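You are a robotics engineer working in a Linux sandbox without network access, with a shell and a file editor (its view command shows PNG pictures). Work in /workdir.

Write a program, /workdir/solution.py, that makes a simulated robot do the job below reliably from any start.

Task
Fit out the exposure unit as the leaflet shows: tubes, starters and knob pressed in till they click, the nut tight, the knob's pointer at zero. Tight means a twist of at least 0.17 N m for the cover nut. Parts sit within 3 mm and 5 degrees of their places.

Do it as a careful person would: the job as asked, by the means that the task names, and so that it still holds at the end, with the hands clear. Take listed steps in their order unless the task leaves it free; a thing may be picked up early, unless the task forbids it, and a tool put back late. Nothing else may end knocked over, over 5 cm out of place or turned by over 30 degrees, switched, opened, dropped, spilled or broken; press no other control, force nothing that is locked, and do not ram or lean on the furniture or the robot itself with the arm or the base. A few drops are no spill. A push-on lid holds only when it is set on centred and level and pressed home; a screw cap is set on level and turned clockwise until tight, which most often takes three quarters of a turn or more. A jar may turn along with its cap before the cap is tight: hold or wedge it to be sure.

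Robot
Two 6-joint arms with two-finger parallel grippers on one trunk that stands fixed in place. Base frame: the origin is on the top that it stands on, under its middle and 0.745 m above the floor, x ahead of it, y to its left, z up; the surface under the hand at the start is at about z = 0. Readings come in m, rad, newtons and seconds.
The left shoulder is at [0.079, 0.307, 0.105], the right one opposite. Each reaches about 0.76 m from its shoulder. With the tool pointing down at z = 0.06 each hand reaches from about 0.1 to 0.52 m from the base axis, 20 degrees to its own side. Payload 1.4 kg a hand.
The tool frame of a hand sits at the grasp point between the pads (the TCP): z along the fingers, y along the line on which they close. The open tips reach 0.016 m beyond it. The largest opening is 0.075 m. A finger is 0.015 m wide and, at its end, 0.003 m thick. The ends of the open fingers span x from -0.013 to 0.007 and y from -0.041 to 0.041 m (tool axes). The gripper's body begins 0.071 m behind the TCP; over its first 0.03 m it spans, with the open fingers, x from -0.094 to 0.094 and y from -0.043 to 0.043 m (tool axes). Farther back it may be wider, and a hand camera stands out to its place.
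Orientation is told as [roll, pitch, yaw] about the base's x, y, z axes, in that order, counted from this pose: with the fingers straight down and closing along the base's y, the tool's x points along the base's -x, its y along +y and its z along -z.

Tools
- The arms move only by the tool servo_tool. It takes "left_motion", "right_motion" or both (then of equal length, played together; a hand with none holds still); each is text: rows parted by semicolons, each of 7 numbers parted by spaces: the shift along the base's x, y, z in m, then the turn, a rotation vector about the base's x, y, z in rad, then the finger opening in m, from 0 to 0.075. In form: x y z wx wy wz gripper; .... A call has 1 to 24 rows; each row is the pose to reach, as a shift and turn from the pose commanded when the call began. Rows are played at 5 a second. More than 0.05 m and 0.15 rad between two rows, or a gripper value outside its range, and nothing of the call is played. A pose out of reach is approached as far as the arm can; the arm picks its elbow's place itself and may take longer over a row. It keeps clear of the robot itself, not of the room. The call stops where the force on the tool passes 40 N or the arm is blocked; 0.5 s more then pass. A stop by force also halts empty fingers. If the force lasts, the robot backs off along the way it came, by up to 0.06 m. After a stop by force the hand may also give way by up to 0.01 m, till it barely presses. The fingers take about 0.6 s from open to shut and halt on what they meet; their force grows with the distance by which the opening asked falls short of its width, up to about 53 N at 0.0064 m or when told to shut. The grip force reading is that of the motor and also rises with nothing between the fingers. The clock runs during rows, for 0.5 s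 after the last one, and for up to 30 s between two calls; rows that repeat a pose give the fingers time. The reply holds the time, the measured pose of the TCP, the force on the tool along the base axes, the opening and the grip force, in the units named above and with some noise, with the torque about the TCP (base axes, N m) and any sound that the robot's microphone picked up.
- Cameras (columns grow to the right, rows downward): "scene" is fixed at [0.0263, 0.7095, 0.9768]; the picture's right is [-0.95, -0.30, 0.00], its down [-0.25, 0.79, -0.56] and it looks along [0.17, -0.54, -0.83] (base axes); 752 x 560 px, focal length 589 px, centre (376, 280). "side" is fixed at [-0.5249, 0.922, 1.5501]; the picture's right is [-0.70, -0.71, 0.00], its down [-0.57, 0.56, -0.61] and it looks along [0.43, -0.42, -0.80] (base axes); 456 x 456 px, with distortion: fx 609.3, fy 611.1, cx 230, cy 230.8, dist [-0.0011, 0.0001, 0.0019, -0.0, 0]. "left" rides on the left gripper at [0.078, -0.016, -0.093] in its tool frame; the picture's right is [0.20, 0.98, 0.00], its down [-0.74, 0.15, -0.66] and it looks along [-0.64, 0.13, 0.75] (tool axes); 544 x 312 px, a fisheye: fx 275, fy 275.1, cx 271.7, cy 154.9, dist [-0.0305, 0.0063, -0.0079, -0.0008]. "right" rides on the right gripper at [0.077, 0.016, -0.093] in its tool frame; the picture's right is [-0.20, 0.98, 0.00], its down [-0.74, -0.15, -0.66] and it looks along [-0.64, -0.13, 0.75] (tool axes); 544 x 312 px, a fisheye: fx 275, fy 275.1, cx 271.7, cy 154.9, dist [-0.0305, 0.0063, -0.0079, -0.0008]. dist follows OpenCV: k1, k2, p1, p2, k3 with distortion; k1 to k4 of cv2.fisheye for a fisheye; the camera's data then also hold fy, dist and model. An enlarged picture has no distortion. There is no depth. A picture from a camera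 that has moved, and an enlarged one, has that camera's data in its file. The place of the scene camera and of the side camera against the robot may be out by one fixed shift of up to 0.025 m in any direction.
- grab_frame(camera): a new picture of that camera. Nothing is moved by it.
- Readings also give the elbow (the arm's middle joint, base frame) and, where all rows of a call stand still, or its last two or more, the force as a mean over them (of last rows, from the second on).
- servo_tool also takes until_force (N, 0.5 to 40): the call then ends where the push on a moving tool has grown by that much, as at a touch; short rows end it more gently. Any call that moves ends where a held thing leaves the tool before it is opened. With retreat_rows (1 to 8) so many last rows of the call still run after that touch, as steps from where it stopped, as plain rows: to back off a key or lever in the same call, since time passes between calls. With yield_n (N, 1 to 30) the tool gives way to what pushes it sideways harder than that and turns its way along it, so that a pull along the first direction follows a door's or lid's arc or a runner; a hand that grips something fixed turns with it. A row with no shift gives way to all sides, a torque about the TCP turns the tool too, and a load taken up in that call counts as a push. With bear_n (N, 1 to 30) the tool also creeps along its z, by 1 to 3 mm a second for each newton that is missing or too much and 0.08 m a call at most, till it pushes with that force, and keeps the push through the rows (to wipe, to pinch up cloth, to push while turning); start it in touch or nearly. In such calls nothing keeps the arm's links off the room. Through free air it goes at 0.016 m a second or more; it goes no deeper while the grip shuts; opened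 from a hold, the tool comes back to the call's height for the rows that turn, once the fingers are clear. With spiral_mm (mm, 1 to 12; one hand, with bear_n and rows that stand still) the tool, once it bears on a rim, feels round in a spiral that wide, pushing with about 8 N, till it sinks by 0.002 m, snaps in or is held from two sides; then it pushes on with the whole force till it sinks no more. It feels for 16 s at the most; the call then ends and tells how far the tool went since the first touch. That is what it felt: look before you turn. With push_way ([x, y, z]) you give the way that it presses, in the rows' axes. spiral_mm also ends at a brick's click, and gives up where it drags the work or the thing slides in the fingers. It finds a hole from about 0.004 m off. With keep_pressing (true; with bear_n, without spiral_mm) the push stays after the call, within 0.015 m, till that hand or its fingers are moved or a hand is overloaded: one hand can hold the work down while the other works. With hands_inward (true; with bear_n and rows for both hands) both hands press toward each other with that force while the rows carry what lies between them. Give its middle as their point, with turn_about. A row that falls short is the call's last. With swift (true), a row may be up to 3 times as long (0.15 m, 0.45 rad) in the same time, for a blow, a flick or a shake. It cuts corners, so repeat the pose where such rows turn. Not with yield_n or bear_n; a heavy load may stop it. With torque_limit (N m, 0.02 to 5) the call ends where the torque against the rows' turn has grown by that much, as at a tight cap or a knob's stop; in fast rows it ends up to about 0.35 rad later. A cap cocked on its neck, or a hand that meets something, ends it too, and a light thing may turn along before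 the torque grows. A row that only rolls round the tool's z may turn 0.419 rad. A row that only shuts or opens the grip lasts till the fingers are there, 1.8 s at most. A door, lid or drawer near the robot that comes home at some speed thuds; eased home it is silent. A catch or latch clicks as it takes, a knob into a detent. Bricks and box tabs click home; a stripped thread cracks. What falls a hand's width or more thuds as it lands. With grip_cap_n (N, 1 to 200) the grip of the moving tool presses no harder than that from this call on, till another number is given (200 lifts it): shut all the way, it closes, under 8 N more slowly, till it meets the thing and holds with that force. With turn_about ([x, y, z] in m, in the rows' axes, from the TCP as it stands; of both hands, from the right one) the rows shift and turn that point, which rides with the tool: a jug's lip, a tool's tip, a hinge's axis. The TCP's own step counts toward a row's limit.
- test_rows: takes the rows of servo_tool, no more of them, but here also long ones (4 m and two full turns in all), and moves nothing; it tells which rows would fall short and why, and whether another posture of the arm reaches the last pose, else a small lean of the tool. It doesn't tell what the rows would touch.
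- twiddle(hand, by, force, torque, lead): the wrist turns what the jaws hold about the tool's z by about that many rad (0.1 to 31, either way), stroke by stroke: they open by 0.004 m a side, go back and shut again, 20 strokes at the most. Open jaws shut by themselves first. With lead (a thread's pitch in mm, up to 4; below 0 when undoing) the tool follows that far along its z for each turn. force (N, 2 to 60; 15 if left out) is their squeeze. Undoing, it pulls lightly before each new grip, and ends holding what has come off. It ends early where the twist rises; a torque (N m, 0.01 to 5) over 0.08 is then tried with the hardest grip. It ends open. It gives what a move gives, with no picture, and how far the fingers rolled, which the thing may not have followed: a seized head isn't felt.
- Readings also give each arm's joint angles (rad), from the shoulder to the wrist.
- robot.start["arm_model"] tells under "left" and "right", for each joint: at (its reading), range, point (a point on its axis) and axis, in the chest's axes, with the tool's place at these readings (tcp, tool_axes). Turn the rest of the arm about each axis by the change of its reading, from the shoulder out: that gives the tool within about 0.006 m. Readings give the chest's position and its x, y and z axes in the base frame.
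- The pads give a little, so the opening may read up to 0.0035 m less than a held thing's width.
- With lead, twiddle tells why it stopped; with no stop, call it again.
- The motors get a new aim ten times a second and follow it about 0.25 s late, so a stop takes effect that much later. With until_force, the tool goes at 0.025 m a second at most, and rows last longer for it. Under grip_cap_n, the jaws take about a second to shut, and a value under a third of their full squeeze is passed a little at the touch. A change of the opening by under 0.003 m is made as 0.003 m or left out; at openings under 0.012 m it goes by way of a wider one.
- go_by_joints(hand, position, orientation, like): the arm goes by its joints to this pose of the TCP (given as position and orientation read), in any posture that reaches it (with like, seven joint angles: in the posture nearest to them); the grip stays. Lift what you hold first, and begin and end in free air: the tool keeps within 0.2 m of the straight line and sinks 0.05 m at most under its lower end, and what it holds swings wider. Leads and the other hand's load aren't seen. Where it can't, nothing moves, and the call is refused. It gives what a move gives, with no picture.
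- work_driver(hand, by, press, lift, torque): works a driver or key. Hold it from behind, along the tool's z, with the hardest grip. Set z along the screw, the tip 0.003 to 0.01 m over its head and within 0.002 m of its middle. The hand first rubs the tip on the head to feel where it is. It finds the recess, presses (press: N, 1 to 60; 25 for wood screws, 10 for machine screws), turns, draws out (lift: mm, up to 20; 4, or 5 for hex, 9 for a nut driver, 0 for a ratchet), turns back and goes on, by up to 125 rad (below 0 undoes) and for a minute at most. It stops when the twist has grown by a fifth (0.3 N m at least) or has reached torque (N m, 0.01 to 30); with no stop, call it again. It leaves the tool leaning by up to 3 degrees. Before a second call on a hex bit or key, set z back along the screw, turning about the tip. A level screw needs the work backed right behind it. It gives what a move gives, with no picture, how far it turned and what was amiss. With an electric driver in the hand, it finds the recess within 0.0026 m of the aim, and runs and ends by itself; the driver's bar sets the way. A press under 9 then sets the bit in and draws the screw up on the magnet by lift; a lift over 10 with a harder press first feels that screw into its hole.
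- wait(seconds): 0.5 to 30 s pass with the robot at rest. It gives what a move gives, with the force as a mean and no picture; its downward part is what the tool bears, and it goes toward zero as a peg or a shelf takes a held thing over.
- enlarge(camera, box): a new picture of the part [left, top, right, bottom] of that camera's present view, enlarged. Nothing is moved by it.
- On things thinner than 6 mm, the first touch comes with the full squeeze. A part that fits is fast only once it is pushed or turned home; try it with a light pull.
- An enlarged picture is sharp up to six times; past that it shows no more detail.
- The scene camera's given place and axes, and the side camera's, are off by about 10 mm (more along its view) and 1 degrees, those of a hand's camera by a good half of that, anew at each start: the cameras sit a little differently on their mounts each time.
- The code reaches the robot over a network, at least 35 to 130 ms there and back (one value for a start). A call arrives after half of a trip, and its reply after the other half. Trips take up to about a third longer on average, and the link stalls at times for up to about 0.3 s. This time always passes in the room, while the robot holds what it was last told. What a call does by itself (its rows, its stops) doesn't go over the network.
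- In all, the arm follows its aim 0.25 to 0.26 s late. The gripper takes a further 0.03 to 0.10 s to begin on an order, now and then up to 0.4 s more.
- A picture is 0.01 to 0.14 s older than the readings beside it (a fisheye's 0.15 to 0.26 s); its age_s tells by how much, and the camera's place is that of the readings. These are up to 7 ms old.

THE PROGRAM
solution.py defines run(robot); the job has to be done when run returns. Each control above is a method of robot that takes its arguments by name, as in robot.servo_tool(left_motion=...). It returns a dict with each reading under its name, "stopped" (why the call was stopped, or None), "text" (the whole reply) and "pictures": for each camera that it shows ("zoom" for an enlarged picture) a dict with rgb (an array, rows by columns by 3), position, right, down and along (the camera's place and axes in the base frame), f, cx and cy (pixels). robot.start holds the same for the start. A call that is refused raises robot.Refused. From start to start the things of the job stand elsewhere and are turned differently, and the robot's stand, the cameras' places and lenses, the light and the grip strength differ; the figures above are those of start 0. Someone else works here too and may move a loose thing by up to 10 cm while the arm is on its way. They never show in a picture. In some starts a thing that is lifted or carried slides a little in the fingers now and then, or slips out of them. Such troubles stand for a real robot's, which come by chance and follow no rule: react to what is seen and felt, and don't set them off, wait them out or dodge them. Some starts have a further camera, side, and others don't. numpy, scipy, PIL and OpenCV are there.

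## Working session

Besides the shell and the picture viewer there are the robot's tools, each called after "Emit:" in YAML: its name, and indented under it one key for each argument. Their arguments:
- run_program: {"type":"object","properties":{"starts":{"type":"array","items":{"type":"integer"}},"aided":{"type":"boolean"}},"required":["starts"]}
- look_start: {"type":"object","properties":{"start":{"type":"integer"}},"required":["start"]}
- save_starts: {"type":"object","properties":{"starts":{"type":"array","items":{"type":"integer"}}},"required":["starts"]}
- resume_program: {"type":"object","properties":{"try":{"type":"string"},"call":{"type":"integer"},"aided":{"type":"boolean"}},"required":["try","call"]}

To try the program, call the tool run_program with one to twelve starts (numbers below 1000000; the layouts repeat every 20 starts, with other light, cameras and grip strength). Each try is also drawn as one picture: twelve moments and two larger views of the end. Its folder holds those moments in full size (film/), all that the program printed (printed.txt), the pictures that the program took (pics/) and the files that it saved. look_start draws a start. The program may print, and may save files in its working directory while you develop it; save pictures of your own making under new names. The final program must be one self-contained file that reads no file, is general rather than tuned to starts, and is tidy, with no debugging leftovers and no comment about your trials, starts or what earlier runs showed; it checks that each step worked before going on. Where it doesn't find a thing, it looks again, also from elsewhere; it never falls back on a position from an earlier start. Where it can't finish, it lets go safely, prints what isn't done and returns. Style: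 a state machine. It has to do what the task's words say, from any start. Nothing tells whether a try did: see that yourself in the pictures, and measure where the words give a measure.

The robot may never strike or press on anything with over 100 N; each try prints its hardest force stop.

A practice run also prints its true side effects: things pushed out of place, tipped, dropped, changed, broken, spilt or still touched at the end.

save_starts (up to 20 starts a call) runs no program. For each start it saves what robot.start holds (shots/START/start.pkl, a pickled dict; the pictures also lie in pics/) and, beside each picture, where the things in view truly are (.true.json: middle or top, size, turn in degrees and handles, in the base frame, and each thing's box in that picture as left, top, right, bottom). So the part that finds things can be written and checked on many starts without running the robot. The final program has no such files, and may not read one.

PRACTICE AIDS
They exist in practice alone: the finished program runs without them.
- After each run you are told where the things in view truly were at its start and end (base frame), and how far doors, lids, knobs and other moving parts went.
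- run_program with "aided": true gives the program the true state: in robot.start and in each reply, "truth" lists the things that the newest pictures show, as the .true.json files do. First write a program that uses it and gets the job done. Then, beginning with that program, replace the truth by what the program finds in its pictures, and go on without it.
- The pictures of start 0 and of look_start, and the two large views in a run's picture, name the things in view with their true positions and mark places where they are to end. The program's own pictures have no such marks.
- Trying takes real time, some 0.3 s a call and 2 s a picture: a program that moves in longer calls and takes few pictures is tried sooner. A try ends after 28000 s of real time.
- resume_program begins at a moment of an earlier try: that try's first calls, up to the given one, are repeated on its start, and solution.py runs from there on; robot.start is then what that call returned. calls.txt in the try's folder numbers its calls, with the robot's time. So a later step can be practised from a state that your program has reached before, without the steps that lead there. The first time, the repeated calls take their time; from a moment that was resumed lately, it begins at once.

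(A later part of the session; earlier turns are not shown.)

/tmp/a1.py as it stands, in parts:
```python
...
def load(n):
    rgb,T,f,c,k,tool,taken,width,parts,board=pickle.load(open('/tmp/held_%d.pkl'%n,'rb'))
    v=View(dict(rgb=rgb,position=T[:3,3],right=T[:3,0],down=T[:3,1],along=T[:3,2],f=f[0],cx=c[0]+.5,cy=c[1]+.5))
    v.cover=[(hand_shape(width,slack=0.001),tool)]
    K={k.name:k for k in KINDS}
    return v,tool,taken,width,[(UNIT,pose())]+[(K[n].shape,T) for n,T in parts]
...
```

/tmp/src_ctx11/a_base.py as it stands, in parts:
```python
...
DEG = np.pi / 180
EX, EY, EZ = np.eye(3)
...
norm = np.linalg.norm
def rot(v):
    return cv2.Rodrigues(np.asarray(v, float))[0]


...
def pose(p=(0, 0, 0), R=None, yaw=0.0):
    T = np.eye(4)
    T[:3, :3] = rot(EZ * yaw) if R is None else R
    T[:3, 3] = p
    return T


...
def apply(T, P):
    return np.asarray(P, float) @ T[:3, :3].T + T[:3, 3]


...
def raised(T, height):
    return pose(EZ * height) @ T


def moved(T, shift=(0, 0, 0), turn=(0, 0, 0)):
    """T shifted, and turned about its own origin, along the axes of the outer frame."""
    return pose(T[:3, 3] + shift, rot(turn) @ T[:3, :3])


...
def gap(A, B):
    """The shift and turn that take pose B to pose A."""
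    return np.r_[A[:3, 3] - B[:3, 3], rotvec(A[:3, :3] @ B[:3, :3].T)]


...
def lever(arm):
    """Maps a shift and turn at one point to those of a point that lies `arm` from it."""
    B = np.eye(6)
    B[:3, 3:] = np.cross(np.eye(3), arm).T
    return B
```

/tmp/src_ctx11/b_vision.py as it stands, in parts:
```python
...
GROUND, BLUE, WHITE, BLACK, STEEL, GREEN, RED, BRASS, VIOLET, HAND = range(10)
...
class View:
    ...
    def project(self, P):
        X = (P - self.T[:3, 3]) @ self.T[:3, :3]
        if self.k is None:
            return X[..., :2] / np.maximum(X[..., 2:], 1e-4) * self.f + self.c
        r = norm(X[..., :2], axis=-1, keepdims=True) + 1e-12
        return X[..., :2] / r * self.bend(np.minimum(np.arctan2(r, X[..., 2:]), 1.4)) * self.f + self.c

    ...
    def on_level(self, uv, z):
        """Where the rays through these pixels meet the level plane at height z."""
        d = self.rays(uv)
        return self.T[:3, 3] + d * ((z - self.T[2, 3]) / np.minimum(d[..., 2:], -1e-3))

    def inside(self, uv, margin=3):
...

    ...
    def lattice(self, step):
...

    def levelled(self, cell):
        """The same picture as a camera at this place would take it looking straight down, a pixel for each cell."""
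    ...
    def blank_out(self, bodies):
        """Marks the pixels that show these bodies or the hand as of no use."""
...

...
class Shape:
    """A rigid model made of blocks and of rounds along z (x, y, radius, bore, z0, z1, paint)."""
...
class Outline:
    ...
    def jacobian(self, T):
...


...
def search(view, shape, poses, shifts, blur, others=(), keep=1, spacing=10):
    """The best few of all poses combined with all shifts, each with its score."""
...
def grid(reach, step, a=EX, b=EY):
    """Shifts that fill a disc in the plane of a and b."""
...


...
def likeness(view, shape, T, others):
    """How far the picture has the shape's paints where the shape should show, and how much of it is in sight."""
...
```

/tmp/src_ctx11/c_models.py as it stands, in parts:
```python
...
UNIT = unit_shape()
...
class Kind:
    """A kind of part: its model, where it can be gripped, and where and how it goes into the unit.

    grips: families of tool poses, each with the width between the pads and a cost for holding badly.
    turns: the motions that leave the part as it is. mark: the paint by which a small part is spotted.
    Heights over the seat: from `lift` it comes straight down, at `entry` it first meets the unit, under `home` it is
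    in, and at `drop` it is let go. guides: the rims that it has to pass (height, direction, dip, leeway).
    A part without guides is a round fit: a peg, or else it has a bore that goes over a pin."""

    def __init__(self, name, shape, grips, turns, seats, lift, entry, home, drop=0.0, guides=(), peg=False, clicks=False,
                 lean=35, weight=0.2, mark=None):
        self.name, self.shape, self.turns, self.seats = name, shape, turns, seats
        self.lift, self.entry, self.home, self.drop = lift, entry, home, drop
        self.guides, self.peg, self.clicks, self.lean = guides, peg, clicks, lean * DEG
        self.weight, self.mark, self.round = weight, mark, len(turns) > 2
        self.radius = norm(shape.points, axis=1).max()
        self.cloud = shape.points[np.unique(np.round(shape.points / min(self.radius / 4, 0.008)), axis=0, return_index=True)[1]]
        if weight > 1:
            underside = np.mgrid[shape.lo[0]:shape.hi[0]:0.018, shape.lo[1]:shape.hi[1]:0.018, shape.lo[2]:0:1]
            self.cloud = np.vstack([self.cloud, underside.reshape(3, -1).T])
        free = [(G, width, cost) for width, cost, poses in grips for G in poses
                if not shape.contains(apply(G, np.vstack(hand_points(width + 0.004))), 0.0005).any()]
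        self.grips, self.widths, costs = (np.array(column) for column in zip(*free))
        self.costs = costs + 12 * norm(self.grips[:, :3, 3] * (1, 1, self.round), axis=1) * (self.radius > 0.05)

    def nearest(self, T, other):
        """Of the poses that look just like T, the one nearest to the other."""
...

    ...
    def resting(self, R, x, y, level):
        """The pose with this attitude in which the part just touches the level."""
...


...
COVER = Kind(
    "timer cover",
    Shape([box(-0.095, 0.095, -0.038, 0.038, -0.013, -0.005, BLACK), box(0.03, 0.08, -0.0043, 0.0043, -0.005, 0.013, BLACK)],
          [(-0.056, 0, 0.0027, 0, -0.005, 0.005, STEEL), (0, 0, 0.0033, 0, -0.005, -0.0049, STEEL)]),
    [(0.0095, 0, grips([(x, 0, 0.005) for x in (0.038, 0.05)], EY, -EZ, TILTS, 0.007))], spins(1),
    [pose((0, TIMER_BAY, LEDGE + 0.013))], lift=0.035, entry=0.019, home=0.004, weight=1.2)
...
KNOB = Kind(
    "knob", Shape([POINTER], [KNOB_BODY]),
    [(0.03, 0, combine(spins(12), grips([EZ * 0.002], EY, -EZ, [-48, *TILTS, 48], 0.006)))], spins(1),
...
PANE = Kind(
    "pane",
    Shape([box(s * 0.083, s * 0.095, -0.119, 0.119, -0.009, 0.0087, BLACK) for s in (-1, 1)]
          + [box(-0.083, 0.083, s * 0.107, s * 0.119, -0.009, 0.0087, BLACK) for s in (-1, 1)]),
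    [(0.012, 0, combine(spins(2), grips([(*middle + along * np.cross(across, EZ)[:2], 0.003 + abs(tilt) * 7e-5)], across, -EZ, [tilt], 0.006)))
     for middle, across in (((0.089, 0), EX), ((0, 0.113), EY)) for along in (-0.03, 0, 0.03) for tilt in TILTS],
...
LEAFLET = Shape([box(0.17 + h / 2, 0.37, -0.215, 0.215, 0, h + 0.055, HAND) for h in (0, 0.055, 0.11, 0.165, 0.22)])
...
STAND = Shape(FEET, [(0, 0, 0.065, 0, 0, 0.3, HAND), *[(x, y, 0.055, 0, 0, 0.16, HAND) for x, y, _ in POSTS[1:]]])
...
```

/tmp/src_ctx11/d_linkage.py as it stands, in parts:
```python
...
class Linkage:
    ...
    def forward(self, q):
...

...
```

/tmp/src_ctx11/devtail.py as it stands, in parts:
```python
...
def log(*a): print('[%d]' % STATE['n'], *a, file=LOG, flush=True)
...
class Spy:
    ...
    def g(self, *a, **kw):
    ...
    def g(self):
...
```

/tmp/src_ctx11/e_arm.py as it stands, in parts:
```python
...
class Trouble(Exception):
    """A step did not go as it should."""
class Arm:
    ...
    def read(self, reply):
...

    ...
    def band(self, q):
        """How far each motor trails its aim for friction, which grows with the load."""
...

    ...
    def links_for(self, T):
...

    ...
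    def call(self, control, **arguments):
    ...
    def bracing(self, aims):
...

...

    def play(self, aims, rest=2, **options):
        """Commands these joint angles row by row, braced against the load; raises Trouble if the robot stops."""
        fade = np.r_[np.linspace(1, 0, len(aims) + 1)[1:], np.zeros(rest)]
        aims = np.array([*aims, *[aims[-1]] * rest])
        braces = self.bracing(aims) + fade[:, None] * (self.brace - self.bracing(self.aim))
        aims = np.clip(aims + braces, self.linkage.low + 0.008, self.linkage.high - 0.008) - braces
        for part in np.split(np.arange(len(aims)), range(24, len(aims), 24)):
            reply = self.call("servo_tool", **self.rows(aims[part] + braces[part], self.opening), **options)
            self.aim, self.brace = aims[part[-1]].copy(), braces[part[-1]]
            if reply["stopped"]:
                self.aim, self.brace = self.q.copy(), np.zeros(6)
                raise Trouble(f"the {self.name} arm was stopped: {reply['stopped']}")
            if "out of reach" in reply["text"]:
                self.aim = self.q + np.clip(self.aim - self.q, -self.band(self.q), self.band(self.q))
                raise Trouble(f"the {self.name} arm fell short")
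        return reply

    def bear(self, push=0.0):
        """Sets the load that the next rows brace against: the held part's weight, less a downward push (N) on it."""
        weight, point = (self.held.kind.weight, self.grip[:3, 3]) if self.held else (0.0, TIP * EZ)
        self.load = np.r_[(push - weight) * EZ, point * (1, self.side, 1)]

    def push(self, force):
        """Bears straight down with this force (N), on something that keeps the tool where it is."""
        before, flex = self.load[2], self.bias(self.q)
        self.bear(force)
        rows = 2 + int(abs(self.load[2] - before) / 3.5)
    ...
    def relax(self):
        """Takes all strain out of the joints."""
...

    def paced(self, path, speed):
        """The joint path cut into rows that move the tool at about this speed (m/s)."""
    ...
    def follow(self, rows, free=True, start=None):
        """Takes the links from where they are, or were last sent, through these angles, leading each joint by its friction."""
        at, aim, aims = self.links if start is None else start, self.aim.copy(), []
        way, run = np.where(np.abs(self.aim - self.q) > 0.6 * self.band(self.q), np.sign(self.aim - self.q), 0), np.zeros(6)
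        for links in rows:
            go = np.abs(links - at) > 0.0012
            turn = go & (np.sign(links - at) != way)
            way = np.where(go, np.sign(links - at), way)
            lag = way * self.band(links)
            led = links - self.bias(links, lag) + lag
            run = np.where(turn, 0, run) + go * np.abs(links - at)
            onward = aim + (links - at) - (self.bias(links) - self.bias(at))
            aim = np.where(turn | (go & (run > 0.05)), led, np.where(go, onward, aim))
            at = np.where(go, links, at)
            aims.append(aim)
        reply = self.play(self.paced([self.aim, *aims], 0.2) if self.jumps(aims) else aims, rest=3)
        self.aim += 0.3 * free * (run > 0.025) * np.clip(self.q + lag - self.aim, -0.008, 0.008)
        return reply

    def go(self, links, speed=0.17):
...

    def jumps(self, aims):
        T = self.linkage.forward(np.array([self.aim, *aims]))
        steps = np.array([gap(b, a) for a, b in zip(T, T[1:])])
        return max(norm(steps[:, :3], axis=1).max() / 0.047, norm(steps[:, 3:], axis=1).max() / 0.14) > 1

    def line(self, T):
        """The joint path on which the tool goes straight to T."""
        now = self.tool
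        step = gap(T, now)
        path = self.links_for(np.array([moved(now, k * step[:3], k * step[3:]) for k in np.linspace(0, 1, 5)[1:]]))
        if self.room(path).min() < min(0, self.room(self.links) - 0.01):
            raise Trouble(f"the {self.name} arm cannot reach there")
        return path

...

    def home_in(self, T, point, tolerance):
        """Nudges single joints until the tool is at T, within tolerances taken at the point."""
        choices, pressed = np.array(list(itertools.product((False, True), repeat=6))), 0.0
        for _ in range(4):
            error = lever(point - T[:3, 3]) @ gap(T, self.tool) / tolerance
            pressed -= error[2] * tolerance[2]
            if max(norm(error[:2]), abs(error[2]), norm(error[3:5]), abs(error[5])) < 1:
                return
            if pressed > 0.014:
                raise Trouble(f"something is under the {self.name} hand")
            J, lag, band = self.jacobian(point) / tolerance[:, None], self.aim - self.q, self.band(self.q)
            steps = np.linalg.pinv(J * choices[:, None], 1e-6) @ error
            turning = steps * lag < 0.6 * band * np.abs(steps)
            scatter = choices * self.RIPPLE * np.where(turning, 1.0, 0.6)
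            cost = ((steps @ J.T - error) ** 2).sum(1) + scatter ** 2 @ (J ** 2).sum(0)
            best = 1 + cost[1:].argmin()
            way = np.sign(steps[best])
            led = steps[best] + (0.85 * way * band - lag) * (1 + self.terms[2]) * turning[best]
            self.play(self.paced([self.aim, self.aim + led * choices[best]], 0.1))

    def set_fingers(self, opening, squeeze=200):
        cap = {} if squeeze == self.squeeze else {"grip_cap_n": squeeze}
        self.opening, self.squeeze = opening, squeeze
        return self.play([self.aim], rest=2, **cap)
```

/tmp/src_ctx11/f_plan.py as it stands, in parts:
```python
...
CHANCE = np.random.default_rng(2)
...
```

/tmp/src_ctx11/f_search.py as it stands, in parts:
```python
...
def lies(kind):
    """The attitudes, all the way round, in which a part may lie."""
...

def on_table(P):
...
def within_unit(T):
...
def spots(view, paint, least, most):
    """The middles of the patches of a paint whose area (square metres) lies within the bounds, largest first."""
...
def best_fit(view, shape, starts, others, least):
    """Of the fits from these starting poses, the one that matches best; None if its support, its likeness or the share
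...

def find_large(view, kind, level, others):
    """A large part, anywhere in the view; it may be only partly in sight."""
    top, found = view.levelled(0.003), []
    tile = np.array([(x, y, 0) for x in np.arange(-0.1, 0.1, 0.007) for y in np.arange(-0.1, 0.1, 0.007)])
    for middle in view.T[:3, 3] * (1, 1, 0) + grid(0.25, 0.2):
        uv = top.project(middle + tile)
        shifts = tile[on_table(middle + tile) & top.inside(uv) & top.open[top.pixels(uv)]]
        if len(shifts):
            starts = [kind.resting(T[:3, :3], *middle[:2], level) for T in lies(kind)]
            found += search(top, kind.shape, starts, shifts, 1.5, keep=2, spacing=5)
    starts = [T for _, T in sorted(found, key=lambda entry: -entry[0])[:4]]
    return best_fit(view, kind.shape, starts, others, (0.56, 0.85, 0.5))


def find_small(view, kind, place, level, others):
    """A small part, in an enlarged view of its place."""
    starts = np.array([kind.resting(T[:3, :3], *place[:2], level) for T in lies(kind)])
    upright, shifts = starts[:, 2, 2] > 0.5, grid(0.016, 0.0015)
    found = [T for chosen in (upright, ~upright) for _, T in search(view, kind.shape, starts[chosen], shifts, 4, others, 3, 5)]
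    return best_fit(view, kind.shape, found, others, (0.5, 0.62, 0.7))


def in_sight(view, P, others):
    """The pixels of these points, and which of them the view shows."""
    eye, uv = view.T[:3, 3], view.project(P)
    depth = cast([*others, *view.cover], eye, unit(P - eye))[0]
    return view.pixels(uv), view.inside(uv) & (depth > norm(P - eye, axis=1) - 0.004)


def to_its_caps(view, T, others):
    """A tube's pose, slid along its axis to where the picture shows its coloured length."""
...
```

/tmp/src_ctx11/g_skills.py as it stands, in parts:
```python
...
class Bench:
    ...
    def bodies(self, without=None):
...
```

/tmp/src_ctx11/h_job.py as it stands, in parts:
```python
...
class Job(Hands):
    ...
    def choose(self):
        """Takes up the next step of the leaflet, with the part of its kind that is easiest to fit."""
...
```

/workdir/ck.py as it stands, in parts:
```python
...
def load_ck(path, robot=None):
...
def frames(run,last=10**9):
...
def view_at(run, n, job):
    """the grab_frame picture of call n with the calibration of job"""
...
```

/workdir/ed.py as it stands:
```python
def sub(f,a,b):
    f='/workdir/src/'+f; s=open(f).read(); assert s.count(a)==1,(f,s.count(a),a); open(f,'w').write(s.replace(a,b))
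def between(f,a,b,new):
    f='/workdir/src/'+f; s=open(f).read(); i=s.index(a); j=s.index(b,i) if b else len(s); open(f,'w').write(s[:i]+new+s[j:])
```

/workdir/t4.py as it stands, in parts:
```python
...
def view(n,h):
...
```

```bash
cd /workdir; cat > /tmp/a4.py <<'EOF'
exec(open('/workdir/ck.py').read())
rows=[]
for run in sorted(glob.glob('runs/019_start*')):
    job,_,_=load_ck(sorted(glob.glob(run+'/ck_*choose.pkl'))[0])
    tr=pickle.load(open(run+'/trace.pkl','rb')); byn={e['n']:i for i,e in enumerate(tr)}
    L=open(run+'/log.txt').read().split('\n'); what=''
    for i,l in enumerate(L):
        if 'STATE' in l: what=' '.join(l.split()[2:3]+l.split()[7:8])
        m=re.match(r'\[(\d+)\]   home (\w+) (.*) -> (.*) in (\d+)',l)
        if not m: continue
        n,N=int(m[1]),int(m[5]); a=job.arms[m[2]=='right']; out=[]
        if n not in byn: n-=1
        for k in range(n-N,n+1):
            if k not in byn or byn[k]+1>=len(tr): continue
            e=tr[byn[k]]; nx=tr[byn[k]+1]
            a.q=e['q']; a.aim=nx['aim0']; a.load=e['load']; lag=a.aim-a.q; ex=lag-np.clip(lag,-a.band(a.q),a.band(a.q))
            s=a.jacobian(apply(a.tool,0.01*EZ))[:3]@ex
            out.append((norm(s)*1000,s[2]*1000))
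        if out: rows.append((max(o[0] for o in out),run[-7:],n,what,' '.join('%.1f/%.1f'%o for o in out),m[3][:18],m[4][:18],L[i+1][-45:] if 'fingers' in L[i+1] else ''))
rows.sort(reverse=True)
print(len(rows),np.percentile([r[0] for r in rows],[25,50,75,90,95]))
for r in rows[:45]: print(*r[1:])
EOF
python3 /tmp/a4.py
```

```text
330 [0.4867 0.8219 1.3776 2.0531 3.3987]
start18 509 fetch nut 3.1/-2.4 6.5/-5.5 9.6/-8.3 12.9/-11.3 16.4/-14.5 (1.2 1.2 -3.3)(0.4 (0.8 1.4 -3.1)(0.0 0.0224 55.4 moved (4.8 7.0 0.2)(1.8 -1.2 0.5)
_start2 729 fetch pane 2.5/-0.3 5.3/-1.0 8.1/-1.6 10.9/-2.2 13.4/-2.7 (1.1 2.9 -0.5)(0.5 (1.2 2.4 -0.6)(0.1 0.0116 59.1 moved (2.9 1.5 0.1)(0.6 -0.6 0.2)
_start3 691 fetch pane 5.0/-1.9 11.9/-1.3 1.8/-0.6 5.1/-1.4 1.6/-0.4 (6.1 3.5 -0.2)(0.5 (2.0 1.1 -0.6)(0.3 .0115 56.1 moved (-0.5 0.3 0.2)(-0.0 0.1 0.0)
_start5 752 fetch pane 3.8/-1.1 6.9/0.0 9.3/-0.5 10.2/0.1 11.8/0.5 (3.2 -1.0 -0.2)(0. (1.9 -1.1 0.1)(-0. 118 55.6 moved (10.3 -3.1 0.3)(0.9 -1.9 -1.2)
start18 1180 fetch nut 0.6/-0.3 3.3/-2.8 5.6/-4.9 8.7/-7.4 11.0/-9.4 (-1.4 -1.1 -2.9)(- (-0.8 -1.1 -1.8)(- 221 54.9 moved (-0.2 0.2 0.0)(-0.0 -0.0 -0.1)
start18 1205 fetch nut 3.4/-3.2 5.0/-4.7 6.8/-6.4 7.8/-7.2 8.9/-8.1 (0.7 0.2 -2.3)(-0. (-0.6 0.7 -1.0)(-0 0215 55.0 moved (-3.0 0.4 -1.2)(-0.3 0.7 0.3)
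_start8 429 fetch timer 2.9/-1.4 6.0/-1.9 3.5/-2.2 5.9/-3.6 8.8/-4.3 (3.5 0.2 -0.5)(0.2 (-2.2 -2.1 -0.5)(- 095 55.8 moved (-0.0 0.3 0.1)(-0.1 -0.2 -0.1)
start12 492 fetch nut 2.0/-1.5 4.1/-3.0 5.8/-4.3 7.5/-5.6 8.7/-6.8 (1.4 0.1 -1.8)(0.1 (0.5 -0.1 -1.2)(-0 .0216 54.0 moved (1.6 3.0 -0.4)(0.5 0.1 -0.2)
_start0 655 fetch pane 0.6/-0.4 2.8/-1.6 5.0/-3.4 6.8/-4.8 7.9/-5.4 (1.2 -0.9 -1.1)(-0 (0.2 -0.7 -1.1)(0. 18 52.9 moved (2.0 -0.3 -0.4)(-0.1 -0.5 -0.3)
_start0 455 fetch timer 1.6/-1.5 2.5/-1.5 3.9/-1.8 5.8/-1.4 7.4/-1.1 (1.0 2.1 0.4)(-0.0 (0.9 1.9 0.1)(0.9  0.0097 52.6 moved (1.2 3.2 0.1)(0.3 -0.5 0.3)
start11 666 fetch pane 1.6/0.3 3.4/-0.9 5.3/-0.7 7.0/-1.1 1.8/-1.1 (1.8 1.0 -0.6)(-0. (-4.6 -2.5 -0.4)(- 0.0118 52.6 moved (1.5 0.9 0.0)(0.3 -0.3 0.0)
start11 463 fetch timer 1.5/-0.5 3.2/-1.4 4.8/-1.9 6.4/-2.6 4.0/-3.0 (1.6 -1.0 -0.7)(-0 (-2.2 2.1 -0.5)(0. 0096 53.2 moved (1.4 -1.3 0.3)(-0.3 -0.5 0.1)
start11 722 fetch pane 2.4/0.6 0.0/0.0 1.7/-0.8 3.7/-1.6 5.2/-2.3 (2.6 0.5 -0.3)(0.5 (-1.6 -1.4 0.1)(0. 0115 52.8 moved (0.1 -0.2 0.5)(-0.2 -0.1 0.1)
_start3 353 fetch starter 5.2/-5.1 2.1/-2.0 0.5/0.3 1.7/1.6 0.7/0.5 (-1.9 -1.7 -0.3)(0 (-1.5 0.9 -3.2)(0. 200 55.9 moved (-0.3 -0.0 0.5)(-0.2 0.1 -0.1)
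_start1 679 fetch pane 0.6/-0.2 2.0/-1.0 3.6/-1.8 5.1/-2.6 (1.2 -0.5 -1.0)(-0 (1.0 -0.6 -0.5)(-0 .0115 57.3 moved (1.5 0.3 0.3)(0.1 -0.4 -0.2)
start13 469 fetch nut 1.3/-0.9 2.6/-1.9 3.7/-2.9 (0.6 1.2 -1.2)(0.3 (0.6 0.3 -1.0)(-0. 0220 56.4 moved (0.9 2.3 -0.3)(0.8 -0.1 -0.2)
_start3 232 fetch starter 2.1/-1.9 0.5/0.0 1.5/1.0 2.8/1.9 3.5/2.5 (-1.0 0.5 -3.1)(0. (0.6 -0.0 0.4)(0.2 198 56.2 moved (-0.1 -0.2 -0.0)(0.0 0.0 -0.0)
_start5 714 fetch knob 3.2/-3.2 (0.1 -0.5 0.5)(0.2 (0.1 -0.5 0.5)(0.2 281 56.0 moved (0.3 -0.0 -0.4)(0.1 -0.2 -0.1)
start17 593 fetch nut 3.1/-3.0 2.6/-2.3 2.3/-2.1 1.5/-1.4 (-0.2 2.1 -3.5)(0. (-0.9 0.9 0.4)(0.3 0214 60.3 moved (0.3 -0.4 0.1)(-0.1 -0.1 0.0)
_start2 528 fetch nut 1.6/-1.5 1.3/0.2 3.1/0.5 1.9/0.3 0.7/0.7 (1.3 0.2 0.0)(-0.3 (-1.1 0.7 1.3)(0.1 0.0226 58.9 moved (-2.5 0.1 0.5)(0.3 0.8 0.3)
_start8 457 fetch nut 1.2/-1.2 2.8/-2.6 (0.2 0.3 -1.2)(-0. (0.4 0.9 -0.4)(-0. 0214 55.8 moved (0.3 0.1 -0.2)(0.0 -0.0 -0.1)
_start3 64 fetch reflector 2.4/-2.0 1.1/0.1 1.6/0.8 2.8/2.4 0.9/0.9 (-1.5 0.7 -4.3)(0. (-1.5 1.2 -1.4)(0. 055 55.9 moved (-0.3 -0.2 0.2)(0.0 -0.0 -0.0)
start11 120 fetch tube 2.7/-1.6 2.3/-0.5 2.2/0.0 2.3/1.1 2.2/1.6 (-0.3 -0.7 -1.8)(0 (0.1 0.9 0.4)(-0.4 0144 52.6 moved (-0.0 -0.1 0.0)(0.1 0.3 -0.1)
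start11 149 fetch tube 2.7/-1.6 (0.5 0.9 0.3)(0.3  (0.5 0.9 0.3)(0.3  0144 53.3 moved (0.2 -0.2 -0.3)(-0.1 0.1 0.0)
_start0 628 seat 0.8/0.4 1.1/0.0 2.4/-0.6 (0.0 -1.6 0.9)(-0. (-0.9 0.1 -0.3)(0. 
_start5 489 fetch timer 2.3/-1.8 (0.9 0.8 -0.1)(0.1 (0.9 0.8 -0.1)(0.1 095 55.8 moved (1.0 -0.0 -0.1)(-0.0 -0.4 0.2)
_start3 127 fetch tube 0.9/-0.8 0.5/0.0 0.4/0.4 1.7/1.7 2.3/1.8 (1.4 -1.5 -1.5)(-0 (1.7 1.5 0.3)(0.5  0.0145 56.3 moved (0.1 0.4 0.2)(0.1 -0.1 0.1)
start18 399 seat 2.2/-0.1 (-0.5 0.2 -0.4)(-0 (-0.5 0.2 -0.4)(-0 
_start2 83 fetch reflector 2.2/-1.8 1.4/-1.2 1.5/-1.2 1.9/-1.3 (2.9 -1.6 2.4)(-0. (-0.6 -0.1 0.1)(0. .0054 59.0 moved (0.3 0.1 0.1)(0.1 -0.0 -0.1)
start11 626 fetch knob 2.2/-2.1 1.6/-1.5 (-1.9 1.3 -3.9)(0. (-0.9 -0.2 0.0)(0. 283 53.1 moved (-0.5 0.1 -0.0)(-0.1 0.2 -0.1)
start10 424 fetch nut 0.2/-0.0 1.0/-0.3 0.7/-0.4 0.7/0.5 2.2/2.0 (1.1 -1.8 0.0)(-0. (1.5 0.2 1.4)(0.1  .0226 54.0 moved (-0.4 0.5 1.1)(0.3 -0.3 0.2)
start10 607 dial 2.1/-2.1 (0.0 -1.2 -1.7)(-0 (0.0 -1.2 -1.7)(-0 290 26.6 moved (-0.7 -0.3 -1.3)(-0.2 0.1 0.1)
_start2 495 fetch timer 1.9/-0.1 2.1/-1.3 (-0.5 -0.8 -1.4)(- (-0.7 -0.1 -0.5)(- 0095 59.1 moved (0.5 0.3 0.0)(-0.1 -0.2 -0.0)
_start2 354 fetch starter 1.5/0.0 2.1/0.0 (0.7 2.3 1.4)(0.0  (0.2 0.7 -0.5)(-0. 0.0197 59.1 moved (0.1 0.1 0.1)(0.0 0.0 -0.1)
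_start2 509 seat 1.5/0.8 0.4/-0.0 2.0/-0.0 1.7/-0.0 (3.0 -1.9 0.1)(-0. (0.1 -0.7 -0.8)(-0 
start18 532 tighten 1.1/-0.9 1.2/-0.0 2.0/0.0 (-1.9 0.9 -0.6)(-0 (-0.4 0.6 1.6)(0.1 0228 20.9 moved (-0.1 0.0 0.1)(0.0 -0.0 -0.0)
start12 473 seat 1.2/0.3 2.0/0.4 (1.0 0.8 -0.7)(0.0 (0.3 0.7 -0.4)(-0. 
_start3 632 seat 2.0/-1.0 0.7/-0.1 0.5/0.3 0.4/0.0 (0.2 -2.2 0.0)(-0. (-0.2 0.3 0.2)(-0. 
_start0 509 tighten 1.5/0.0 1.9/0.0 (1.7 -0.5 -0.4)(0. (0.1 0.4 -0.2)(0.3 0219 25.3 moved (1.2 -1.9 -0.1)(-0.0 0.0 0.2)
start13 253 fetch starter 1.4/-1.1 0.8/-0.0 0.7/0.6 1.9/1.6 0.9/0.8 (-1.0 0.8 -0.1)(-0 (0.1 -2.1 -0.8)(-0 .0198 55.6 moved (0.4 0.2 0.6)(-0.0 -0.2 0.0)
_start8 646 fetch pane 1.4/-1.2 1.9/-1.2 (-0.6 -1.0 -1.1)(- (-0.4 -0.5 -0.1)(0 .0116 55.7 moved (0.5 0.1 0.0)(-0.0 -0.1 0.0)
start13 661 fetch pane 1.9/-1.1 (0.9 0.0 -0.3)(0.1 (0.9 0.0 -0.3)(0.1 0.0118 55.6 moved (0.7 1.1 0.1)(0.2 -0.2 0.2)
start11 69 fetch reflector 1.4/-1.3 1.9/-1.8 1.6/-1.6 1.2/-0.9 1.2/0.3 (1.0 -1.5 0.4)(-0. (-0.3 -0.4 1.2)(0. .0055 53.0 moved (0.4 0.0 1.1)(-0.1 0.3 -0.3)
start12 756 fetch pane 1.5/-1.5 1.9/-1.8 (0.9 -1.1 -2.6)(-0 (0.7 -0.2 0.4)(0.3 0116 54.0 moved (0.3 0.3 -0.0)(-0.0 -0.1 0.0)
_start3 159 fetch tube 0.1/-0.0 1.4/0.1 1.8/1.5 0.4/0.0 1.2/-1.2 (0.8 -1.0 1.0)(-0. (-0.0 -0.4 -2.1)(- 0145 56.1 moved (0.2 0.2 -0.2)(0.0 -0.0 -0.0)
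```

```bash
cd /workdir; cat > /tmp/e1.py <<'EOF'
from ed import *
# rows that are too long are cut in play
between('e_arm.py','    def play(self','    def bear(','''    def play(self, aims, rest=2, **options):
        """Commands these joint angles row by row, braced against the load; raises Trouble if the robot stops."""
        fade = np.r_[np.linspace(1, 0, len(aims) + 1)[1:], np.zeros(rest)]
        aims = np.array([*aims, *[aims[-1]] * rest])
        braces = self.bracing(aims) + fade[:, None] * (self.brace - self.bracing(self.aim))
        aims = np.clip(aims + braces, self.linkage.low + 0.008, self.linkage.high - 0.008) - braces
        path = self.in_short_steps(np.array([(self.aim, self.brace), *zip(aims, braces)]))
        for part in np.split(path, range(24, len(path), 24)):
            reply = self.call("servo_tool", **self.rows(part.sum(1), self.opening), **options)
            self.aim, self.brace = part[-1].copy()
            if reply["stopped"]:
                self.aim, self.brace = self.q.copy(), np.zeros(6)
                raise Trouble(f"the {self.name} arm was stopped: {reply['stopped']}")
            if "out of reach" in reply["text"]:
                self.aim = self.q + np.clip(self.aim - self.q, -self.band(self.q), self.band(self.q))
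                raise Trouble(f"the {self.name} arm fell short")
        return reply

    def in_short_steps(self, path):
        """The aims and braces that follow the first pair, with more put in where a step is too long for a row."""
        T = self.linkage.forward(path.sum(1))
        steps = np.array([gap(b, a) for a, b in zip(T, T[1:])])
        cuts = 1 + np.maximum(norm(steps[:, :3], axis=1) / 0.047, norm(steps[:, 3:], axis=1) / 0.14).astype(int)
        return np.concatenate([np.linspace(a, b, count + 1)[1:] for a, b, count in zip(path, path[1:], cuts)])

''')
sub('e_arm.py','self.play(self.paced([self.aim, *aims], 0.2) if self.jumps(aims) else aims, rest=3)','self.play(aims, rest=3)')
between('e_arm.py','    def jumps(','    def line(','')
between('e_arm.py','    def home_in(','    def set_fingers(','''    def home_in(self, T, point, tolerance):
        """Nudges single joints until the tool is at T, within tolerances taken at the point. A tool that does not
        follow rests on something, and is given a goal just above that."""
        choices = np.array(list(itertools.product((False, True), repeat=6)))
        for attempt in range(5):
            error = lever(point - T[:3, 3]) @ gap(T, self.tool) / tolerance
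            if max(norm(error[:2]), abs(error[2]), norm(error[3:5]), abs(error[5])) < 1:
                return
            J, lag, band = self.jacobian(point) / tolerance[:, None], self.aim - self.q, self.band(self.q)
            if attempt and norm(self.jacobian(point)[:3] @ (lag - np.clip(lag, -band, band))) > 0.004:
                rise = max(-error[2] * tolerance[2], 0) + 0.001
                if rise > 0.0055:
                    raise Trouble(f"something is under the {self.name} hand")
                T, point = raised(T, rise), point + rise * EZ
                self.relax()
                self.go(self.links_for(T), 0.03)
            elif attempt < 4:
                steps = np.linalg.pinv(J * choices[:, None], 1e-6) @ error
                turning = steps * lag < 0.6 * band * np.abs(steps)
                scatter = choices * self.RIPPLE * np.where(turning, 1.0, 0.6)
                cost = ((steps @ J.T - error) ** 2).sum(1) + scatter ** 2 @ (J ** 2).sum(0)
                best = 1 + cost[1:].argmin()
                led = steps[best] + (0.85 * np.sign(steps[best]) * band - lag) * (1 + self.terms[2]) * turning[best]
                self.play(self.paced([self.aim, self.aim + led * choices[best]], 0.1))

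''')
EOF
python3 /tmp/e1.py && ./build.sh /dev/null; ls /tmp/rp/
```

```text
2206 solution.py
019_start18
```

```bash
cd /workdir; grep -n "\.mark\|mark=\|weight > 1\|weight < 1\|radius > 0.05" src/[a-h]_*.py | cut -c1-190
```

```text
src/c_models.py:80:                 lean=35, weight=0.2, mark=None):
src/c_models.py:84:        self.weight, self.mark, self.round = weight, mark, len(turns) > 2
src/c_models.py:87:        if weight > 1:
src/c_models.py:93:        self.costs = costs + 12 * norm(self.grips[:, :3, 3] * (1, 1, self.round), axis=1) * (self.radius > 0.05)
src/c_models.py:143:    [pose((x, TIMER_BAY, 0.0255)) for x in SOCKETS], lift=0.045, entry=0.008, home=0.0045, peg=True, clicks=True, mark=GREEN)
src/c_models.py:154:    [pose((0, TIMER_BAY, RIM + 0.008))], lift=0.025, entry=0.011, home=0.008, drop=0.004, lean=25, mark=BRASS)
src/c_models.py:159:    [pose((-0.056, TIMER_BAY, RIM + 0.009))], lift=0.025, entry=0.01, home=0.006, clicks=True, mark=RED)
src/f_plan.py:88:    free = (level <= 0) & ~crowded[0] & (~uneven | (kind.weight > 1))
src/f_search.py:12:    if kind.mark is None:
src/f_search.py:136:        level = share > 0.6 and flat @ up > np.cos((20 if share > 0.95 and kind.mark else 5) * DEG)
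src/g_skills.py:201:        view.blank_out([(LEAFLET, self.board), (STAND, arm.base), *[(part.kind.shape, part.T) for part in self.parts if part.kind.mark]])
src/g_skills.py:203:        for uv in spots(view, kind.mark, 2.5e-5, 1.5e-3)[:6]:
src/g_skills.py:220:            if kind.mark:
src/g_skills.py:275:        if arm.width < move.width - 0.004 or not self.see_held(arm, view) and kind.weight < 1:
src/g_skills.py:310:        back = np.inf if within_unit(origin) else 2 if kind.mark else -5
src/h_job.py:66:            arm = self.look_at((*place, 0.01), 0.25 if kind and kind.mark else 0.3, roll=CHANCE.uniform(-1.5, 1.5) if again or self.setbacks else None)
```

```bash
cd /workdir; cat > /tmp/e2.py <<'EOF'
from ed import *
sub('c_models.py','''    grips: families of tool poses, each with the width between the pads and a cost for holding badly.
    turns: the motions that leave the part as it is. mark: the paint by which a small part is spotted.
''','''    paint: the colour by which it is spotted. turns: the motions that leave the part as it is.
    grips: families of tool poses, each with the width between the pads and a cost for holding badly.
''')
sub('c_models.py','''    def __init__(self, name, shape, grips, turns, seats, lift, entry, home, drop=0.0, guides=(), peg=False, clicks=False,
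                 lean=35, weight=0.2, mark=None):
        self.name, self.shape, self.turns, self.seats = name, shape, turns, seats
''','''    def __init__(self, name, paint, shape, grips, turns, seats, lift, entry, home, drop=0.0, guides=(), peg=False,
                 clicks=False, lean=35, weight=0.2):
        self.name, self.paint, self.shape, self.turns, self.seats = name, paint, shape, turns, seats
''')
sub('c_models.py','''        self.weight, self.mark, self.round = weight, mark, len(turns) > 2
        self.radius = norm(shape.points, axis=1).max()
''','''        self.weight, self.radius = weight, norm(shape.points, axis=1).max()
        self.round, self.small, self.broad = len(turns) > 2, self.radius < 0.05, np.all(shape.hi[:2] > 0.03)
''')
sub('c_models.py','        if weight > 1:','        if self.broad:')
sub('c_models.py','* (self.radius > 0.05)','* (not self.small)')
for n,p in (('reflector','STEEL'),('tube','VIOLET'),('starter','GREEN'),('timer cover','BLACK'),('nut','BRASS'),('pane','BLACK')):
    sub('c_models.py','    "%s",\n'%n,'    "%s", %s,\n'%(n,p))
sub('c_models.py','"knob", Shape(','"knob", RED,\n    Shape(')
for p in ('GREEN','BRASS','RED'): sub('c_models.py',', mark=%s)'%p,')')
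sub('f_plan.py','(~uneven | (kind.weight > 1))','(~uneven | kind.broad)')
sub('f_search.py','    if kind.mark is None:','    if not kind.small:')
sub('f_search.py','and kind.mark else 5','and kind.small else 5')
sub('g_skills.py','if part.kind.mark]','if part.kind.small]')
sub('g_skills.py','spots(view, kind.mark,','spots(view, kind.paint,')
sub('g_skills.py','            if kind.mark:','            if kind.small:')
sub('g_skills.py','and kind.weight < 1:','and not kind.broad:')
sub('g_skills.py','2 if kind.mark else -5','2 if kind.small else -5')
sub('h_job.py','kind and kind.mark else','kind and kind.small else')
between('f_search.py','def find_large(','def in_sight(','''def find_large(view, kind, level, others):
    """A large part, anywhere in the view; it may be only partly in sight, and on the unit it may lie aslant."""
    top, found, starts = view.levelled(0.003), [], []
    painted = view.painted()[kind.paint][view.pixels(view.project(top.on_level(top.lattice(1), 0)))] & top.open
    painted, sample = ndimage.maximum_filter(painted, 9), kind.shape.points[::len(kind.shape.points) // 24]
    tile = np.array([(x, y, 0) for x in np.arange(-0.1, 0.1, 0.007) for y in np.arange(-0.1, 0.1, 0.007)])
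    for middle, lie in itertools.product(view.T[:3, 3] * (1, 1, 0) + grid(0.25, 0.2), lies(kind)):
        T = kind.resting(lie[:3, :3], *middle[:2], level)
        pixels = top.pixels(top.project(apply(T, sample)[:, None] + tile))
        likely = on_table(middle + tile) & (painted[pixels].mean(0) > 0.45) & ((painted | ~top.open)[pixels].mean(0) > 0.85)
        if likely.any():
            found += search(top, kind.shape, [T], tile[likely], 1.5, spacing=5)
    for _, T in sorted(found, key=lambda entry: -entry[0]):
        if len(starts) < 4 and all(norm(gap(T, other) * (1, 1, 0, 0, 0, 0.1)) > 0.015 for other in starts):
            starts.append(T)
    if level == 0:
        return best_fit(view, kind.shape, starts, others, (0.56, 0.85, 0.5))
    starts += [moved(T, *CHANCE.normal(0, [(0.006, 0.006, 0.005), (0.06, 0.06, 0.03)])) for T in starts * 8 if within_unit(T)]
    return best_fit(view, kind.shape, starts, others, (0.48, 0.72, 0.5))


def find_small(view, kind, place, level, others):
    """A small part, in an enlarged view of its place; it may stand, lie or be upside down."""
    starts = np.array([kind.resting(T[:3, :3], *place[:2], level) for T in lies(kind)])
    postures = [starts[np.rint(starts[:, 2, 2]) == up] for up in (1, 0, -1)]
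    found = [T for poses in postures for _, T in search(view, kind.shape, poses, grid(0.016, 0.0015), 4, others, 3, 5)]
    return best_fit(view, kind.shape, found, others, (0.5, 0.62, 0.7))


''')
EOF
python3 /tmp/e2.py && ./build.sh /dev/null; cat > /tmp/a5.py <<'EOF'
import sys
exec(open('/workdir/ck.py').read())
old={}; exec(''.join(open(f).read()+'\n\n' for f in sorted(glob.glob('/tmp/src_ctx11/[a-z]_*.py'))),old)
def test(run,ck,ns,kind,Tt,level,drop=True):
    job,_,_=load_ck(run+'/'+ck); job.parts=[p for p in job.parts if p.kind is not kind or p.seat is not None]
    for n in ns:
        a,v=view_at(run,n,job)
        if not v.inside(v.project(Tt[:3,3])): continue
        v.blank_out([(LEAFLET, job.board), (STAND, a.base), *[(p.kind.shape,p.T) for p in job.parts if p.seat is None]]+[(UNIT,pose())]*(level==0))
        t0=time.time(); g=find_large(v,kind,level,job.bodies()); t1=time.time()
        print(n,a.name,level,'%.1fs'%(t1-t0), g and ((gap(g.T,kind.nearest(Tt,g.T))*[1000,1000,1000,57,57,57]).round(1),'sup %.2f alike %.2f shown %.2f'%(g.support,likeness(v,kind.shape,g.T,job.bodies())[0],g.shown)),flush=True)
run='runs/019_start17'
test(run,'ck_0488_choose.pkl',[n for n in frames(run,553) if n>433],COVER,pose((-0.037,-0.213,0.013),yaw=2*DEG),0)
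run='runs/019_start0'
for level in (0.025,0.05): test(run,'ck_0739_choose.pkl',[686,691,693,742,746,749,864,867,922,928],PANE,pose((0.0,0.0265,0.055),rot(EX*-5*DEG)),level)
EOF
python3 /tmp/a5.py
```

```text
2214 solution.py
435 left 0 1.2s (array([-1.1, -0.2,  0.6, -0.3,  1. , -0.5]), 'sup 0.70 alike 0.98 shown 0.64')
437 left 0 1.2s None
441 right 0 1.5s (array([ 1.7,  1.4, -3. ,  0.7, -0.5, -0.8]), 'sup 0.67 alike 0.98 shown 0.74')
444 left 0 1.9s None
446 left 0 1.0s None
495 left 0 1.1s None
499 right 0 1.3s None
501 right 0 1.3s None
506 right 0 1.1s (array([-1.1, -0.1,  0.5,  0.7,  0.2,  0.1]), 'sup 0.86 alike 0.93 shown 0.59')
508 right 0 1.7s (array([-0.5, -0.8,  1.5,  1.2,  0.9,  0.2]), 'sup 0.64 alike 0.96 shown 1.00')
547 left 0 1.2s (array([-1.4, -0.2, -0.4, -0.1, -0.1, -0.1]), 'sup 0.78 alike 0.89 shown 0.51')
550 left 0 1.2s (array([ -5.1,   8.5,  21.8,   6.5,   7.1, 176.9]), 'sup 0.65 alike 0.98 shown 0.57')
552 left 0 1.3s (array([ -0.2,  -0.8,  -0.2,   0.2,  -0.8, 178.6]), 'sup 0.67 alike 0.92 shown 0.84')
686 left 0.025 4.9s (array([ -3.1,   0.4, -26. ,   3.4,  10.3,  -1.1]), 'sup 0.50 alike 0.84 shown 0.51')
691 right 0.025 5.6s None
693 right 0.025 4.4s (array([ 33.5,  16. , -31. ,  -0.4,  -4.3, -87.7]), 'sup 0.70 alike 0.82 shown 0.52')
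742 left 0.025 4.1s None
746 left 0.025 5.1s None
749 right 0.025 4.3s None
864 left 0.025 4.1s (array([ 39.3,  14.8, -27.6,   6.7,  -1.2,   1.1]), 'sup 0.50 alike 0.78 shown 0.51')
867 right 0.025 4.4s (array([  2.4,  31.9, -19.3,   0.5,  -0.2,  -0.1]), 'sup 0.53 alike 0.72 shown 0.64')
922 right 0.025 5.7s None
928 right 0.025 5.2s (array([ 37.2,  14.6, -19.7,   4.5,   3.4,   1.1]), 'sup 0.49 alike 0.73 shown 0.61')
686 left 0.05 4.7s None
691 right 0.05 5.3s None
693 right 0.05 5.2s None
742 left 0.05 5.3s None
746 left 0.05 5.6s None
749 right 0.05 5.0s None
864 left 0.05 5.2s None
867 right 0.05 5.1s None
922 right 0.05 4.2s None
928 right 0.05 4.8s None
```

```bash
cd /workdir; ls; wc -l src/*; ls /tmp/rp_done; ls /tmp/rp | head -30; cat build.sh; ps aux | grep python | head
```

```text
M.pkl
build.sh
calib_unit.py
calib_unit2.py
calib_views.pkl
ck.py
devlib.py
dv.py
ed.py
err1.py
err2.py
err3.py
exp1.py
exp2.py
exp3.py
exp4.py
exp5.py
expA.py
expB.py
expC.py
expD.py
expE.py
expF.py
expG.py
expH.py
expcommon.py
gs.py
mont.py
pics
rp.py
runs
shots
solution.py
src
stairs.pkl
start0
t1.py
t10.py
t11.py
t12.py
t15.py
t2.py
t3.py
t4.py
t5.py
t6.py
t7.py
t8.py
t9.py
ta.py
tg.py
tk.py
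tp.py
tr.py
tubes.py
    98 src/a_base.py
   358 src/b_vision.py
   181 src/c_models.py
    77 src/d_linkage.py
    43 src/dev.py
   157 src/devtail.py
   301 src/e_arm.py
   199 src/f_plan.py
   149 src/f_search.py
   456 src/g_skills.py
   220 src/h_job.py
    36 src/kin.py
  2275 total
019_start0
019_start18
#!/bin/sh
cd /workdir; : > solution.py
for f in src/[a-z]_*.py; do cat $f >> solution.py; printf '\n\n' >> solution.py; done
[ -n "$1" ] && cat src/devtail.py "$@" >> solution.py
python3 -c "compile(open('/workdir/solution.py').read(),'s','exec')" && wc -l solution.py
agent    16580  0.0  0.0   4320  2668 ?        S    23:18   0:00 grep pythonls: cannot access '/tmp/rp_done': No such file or directory
```

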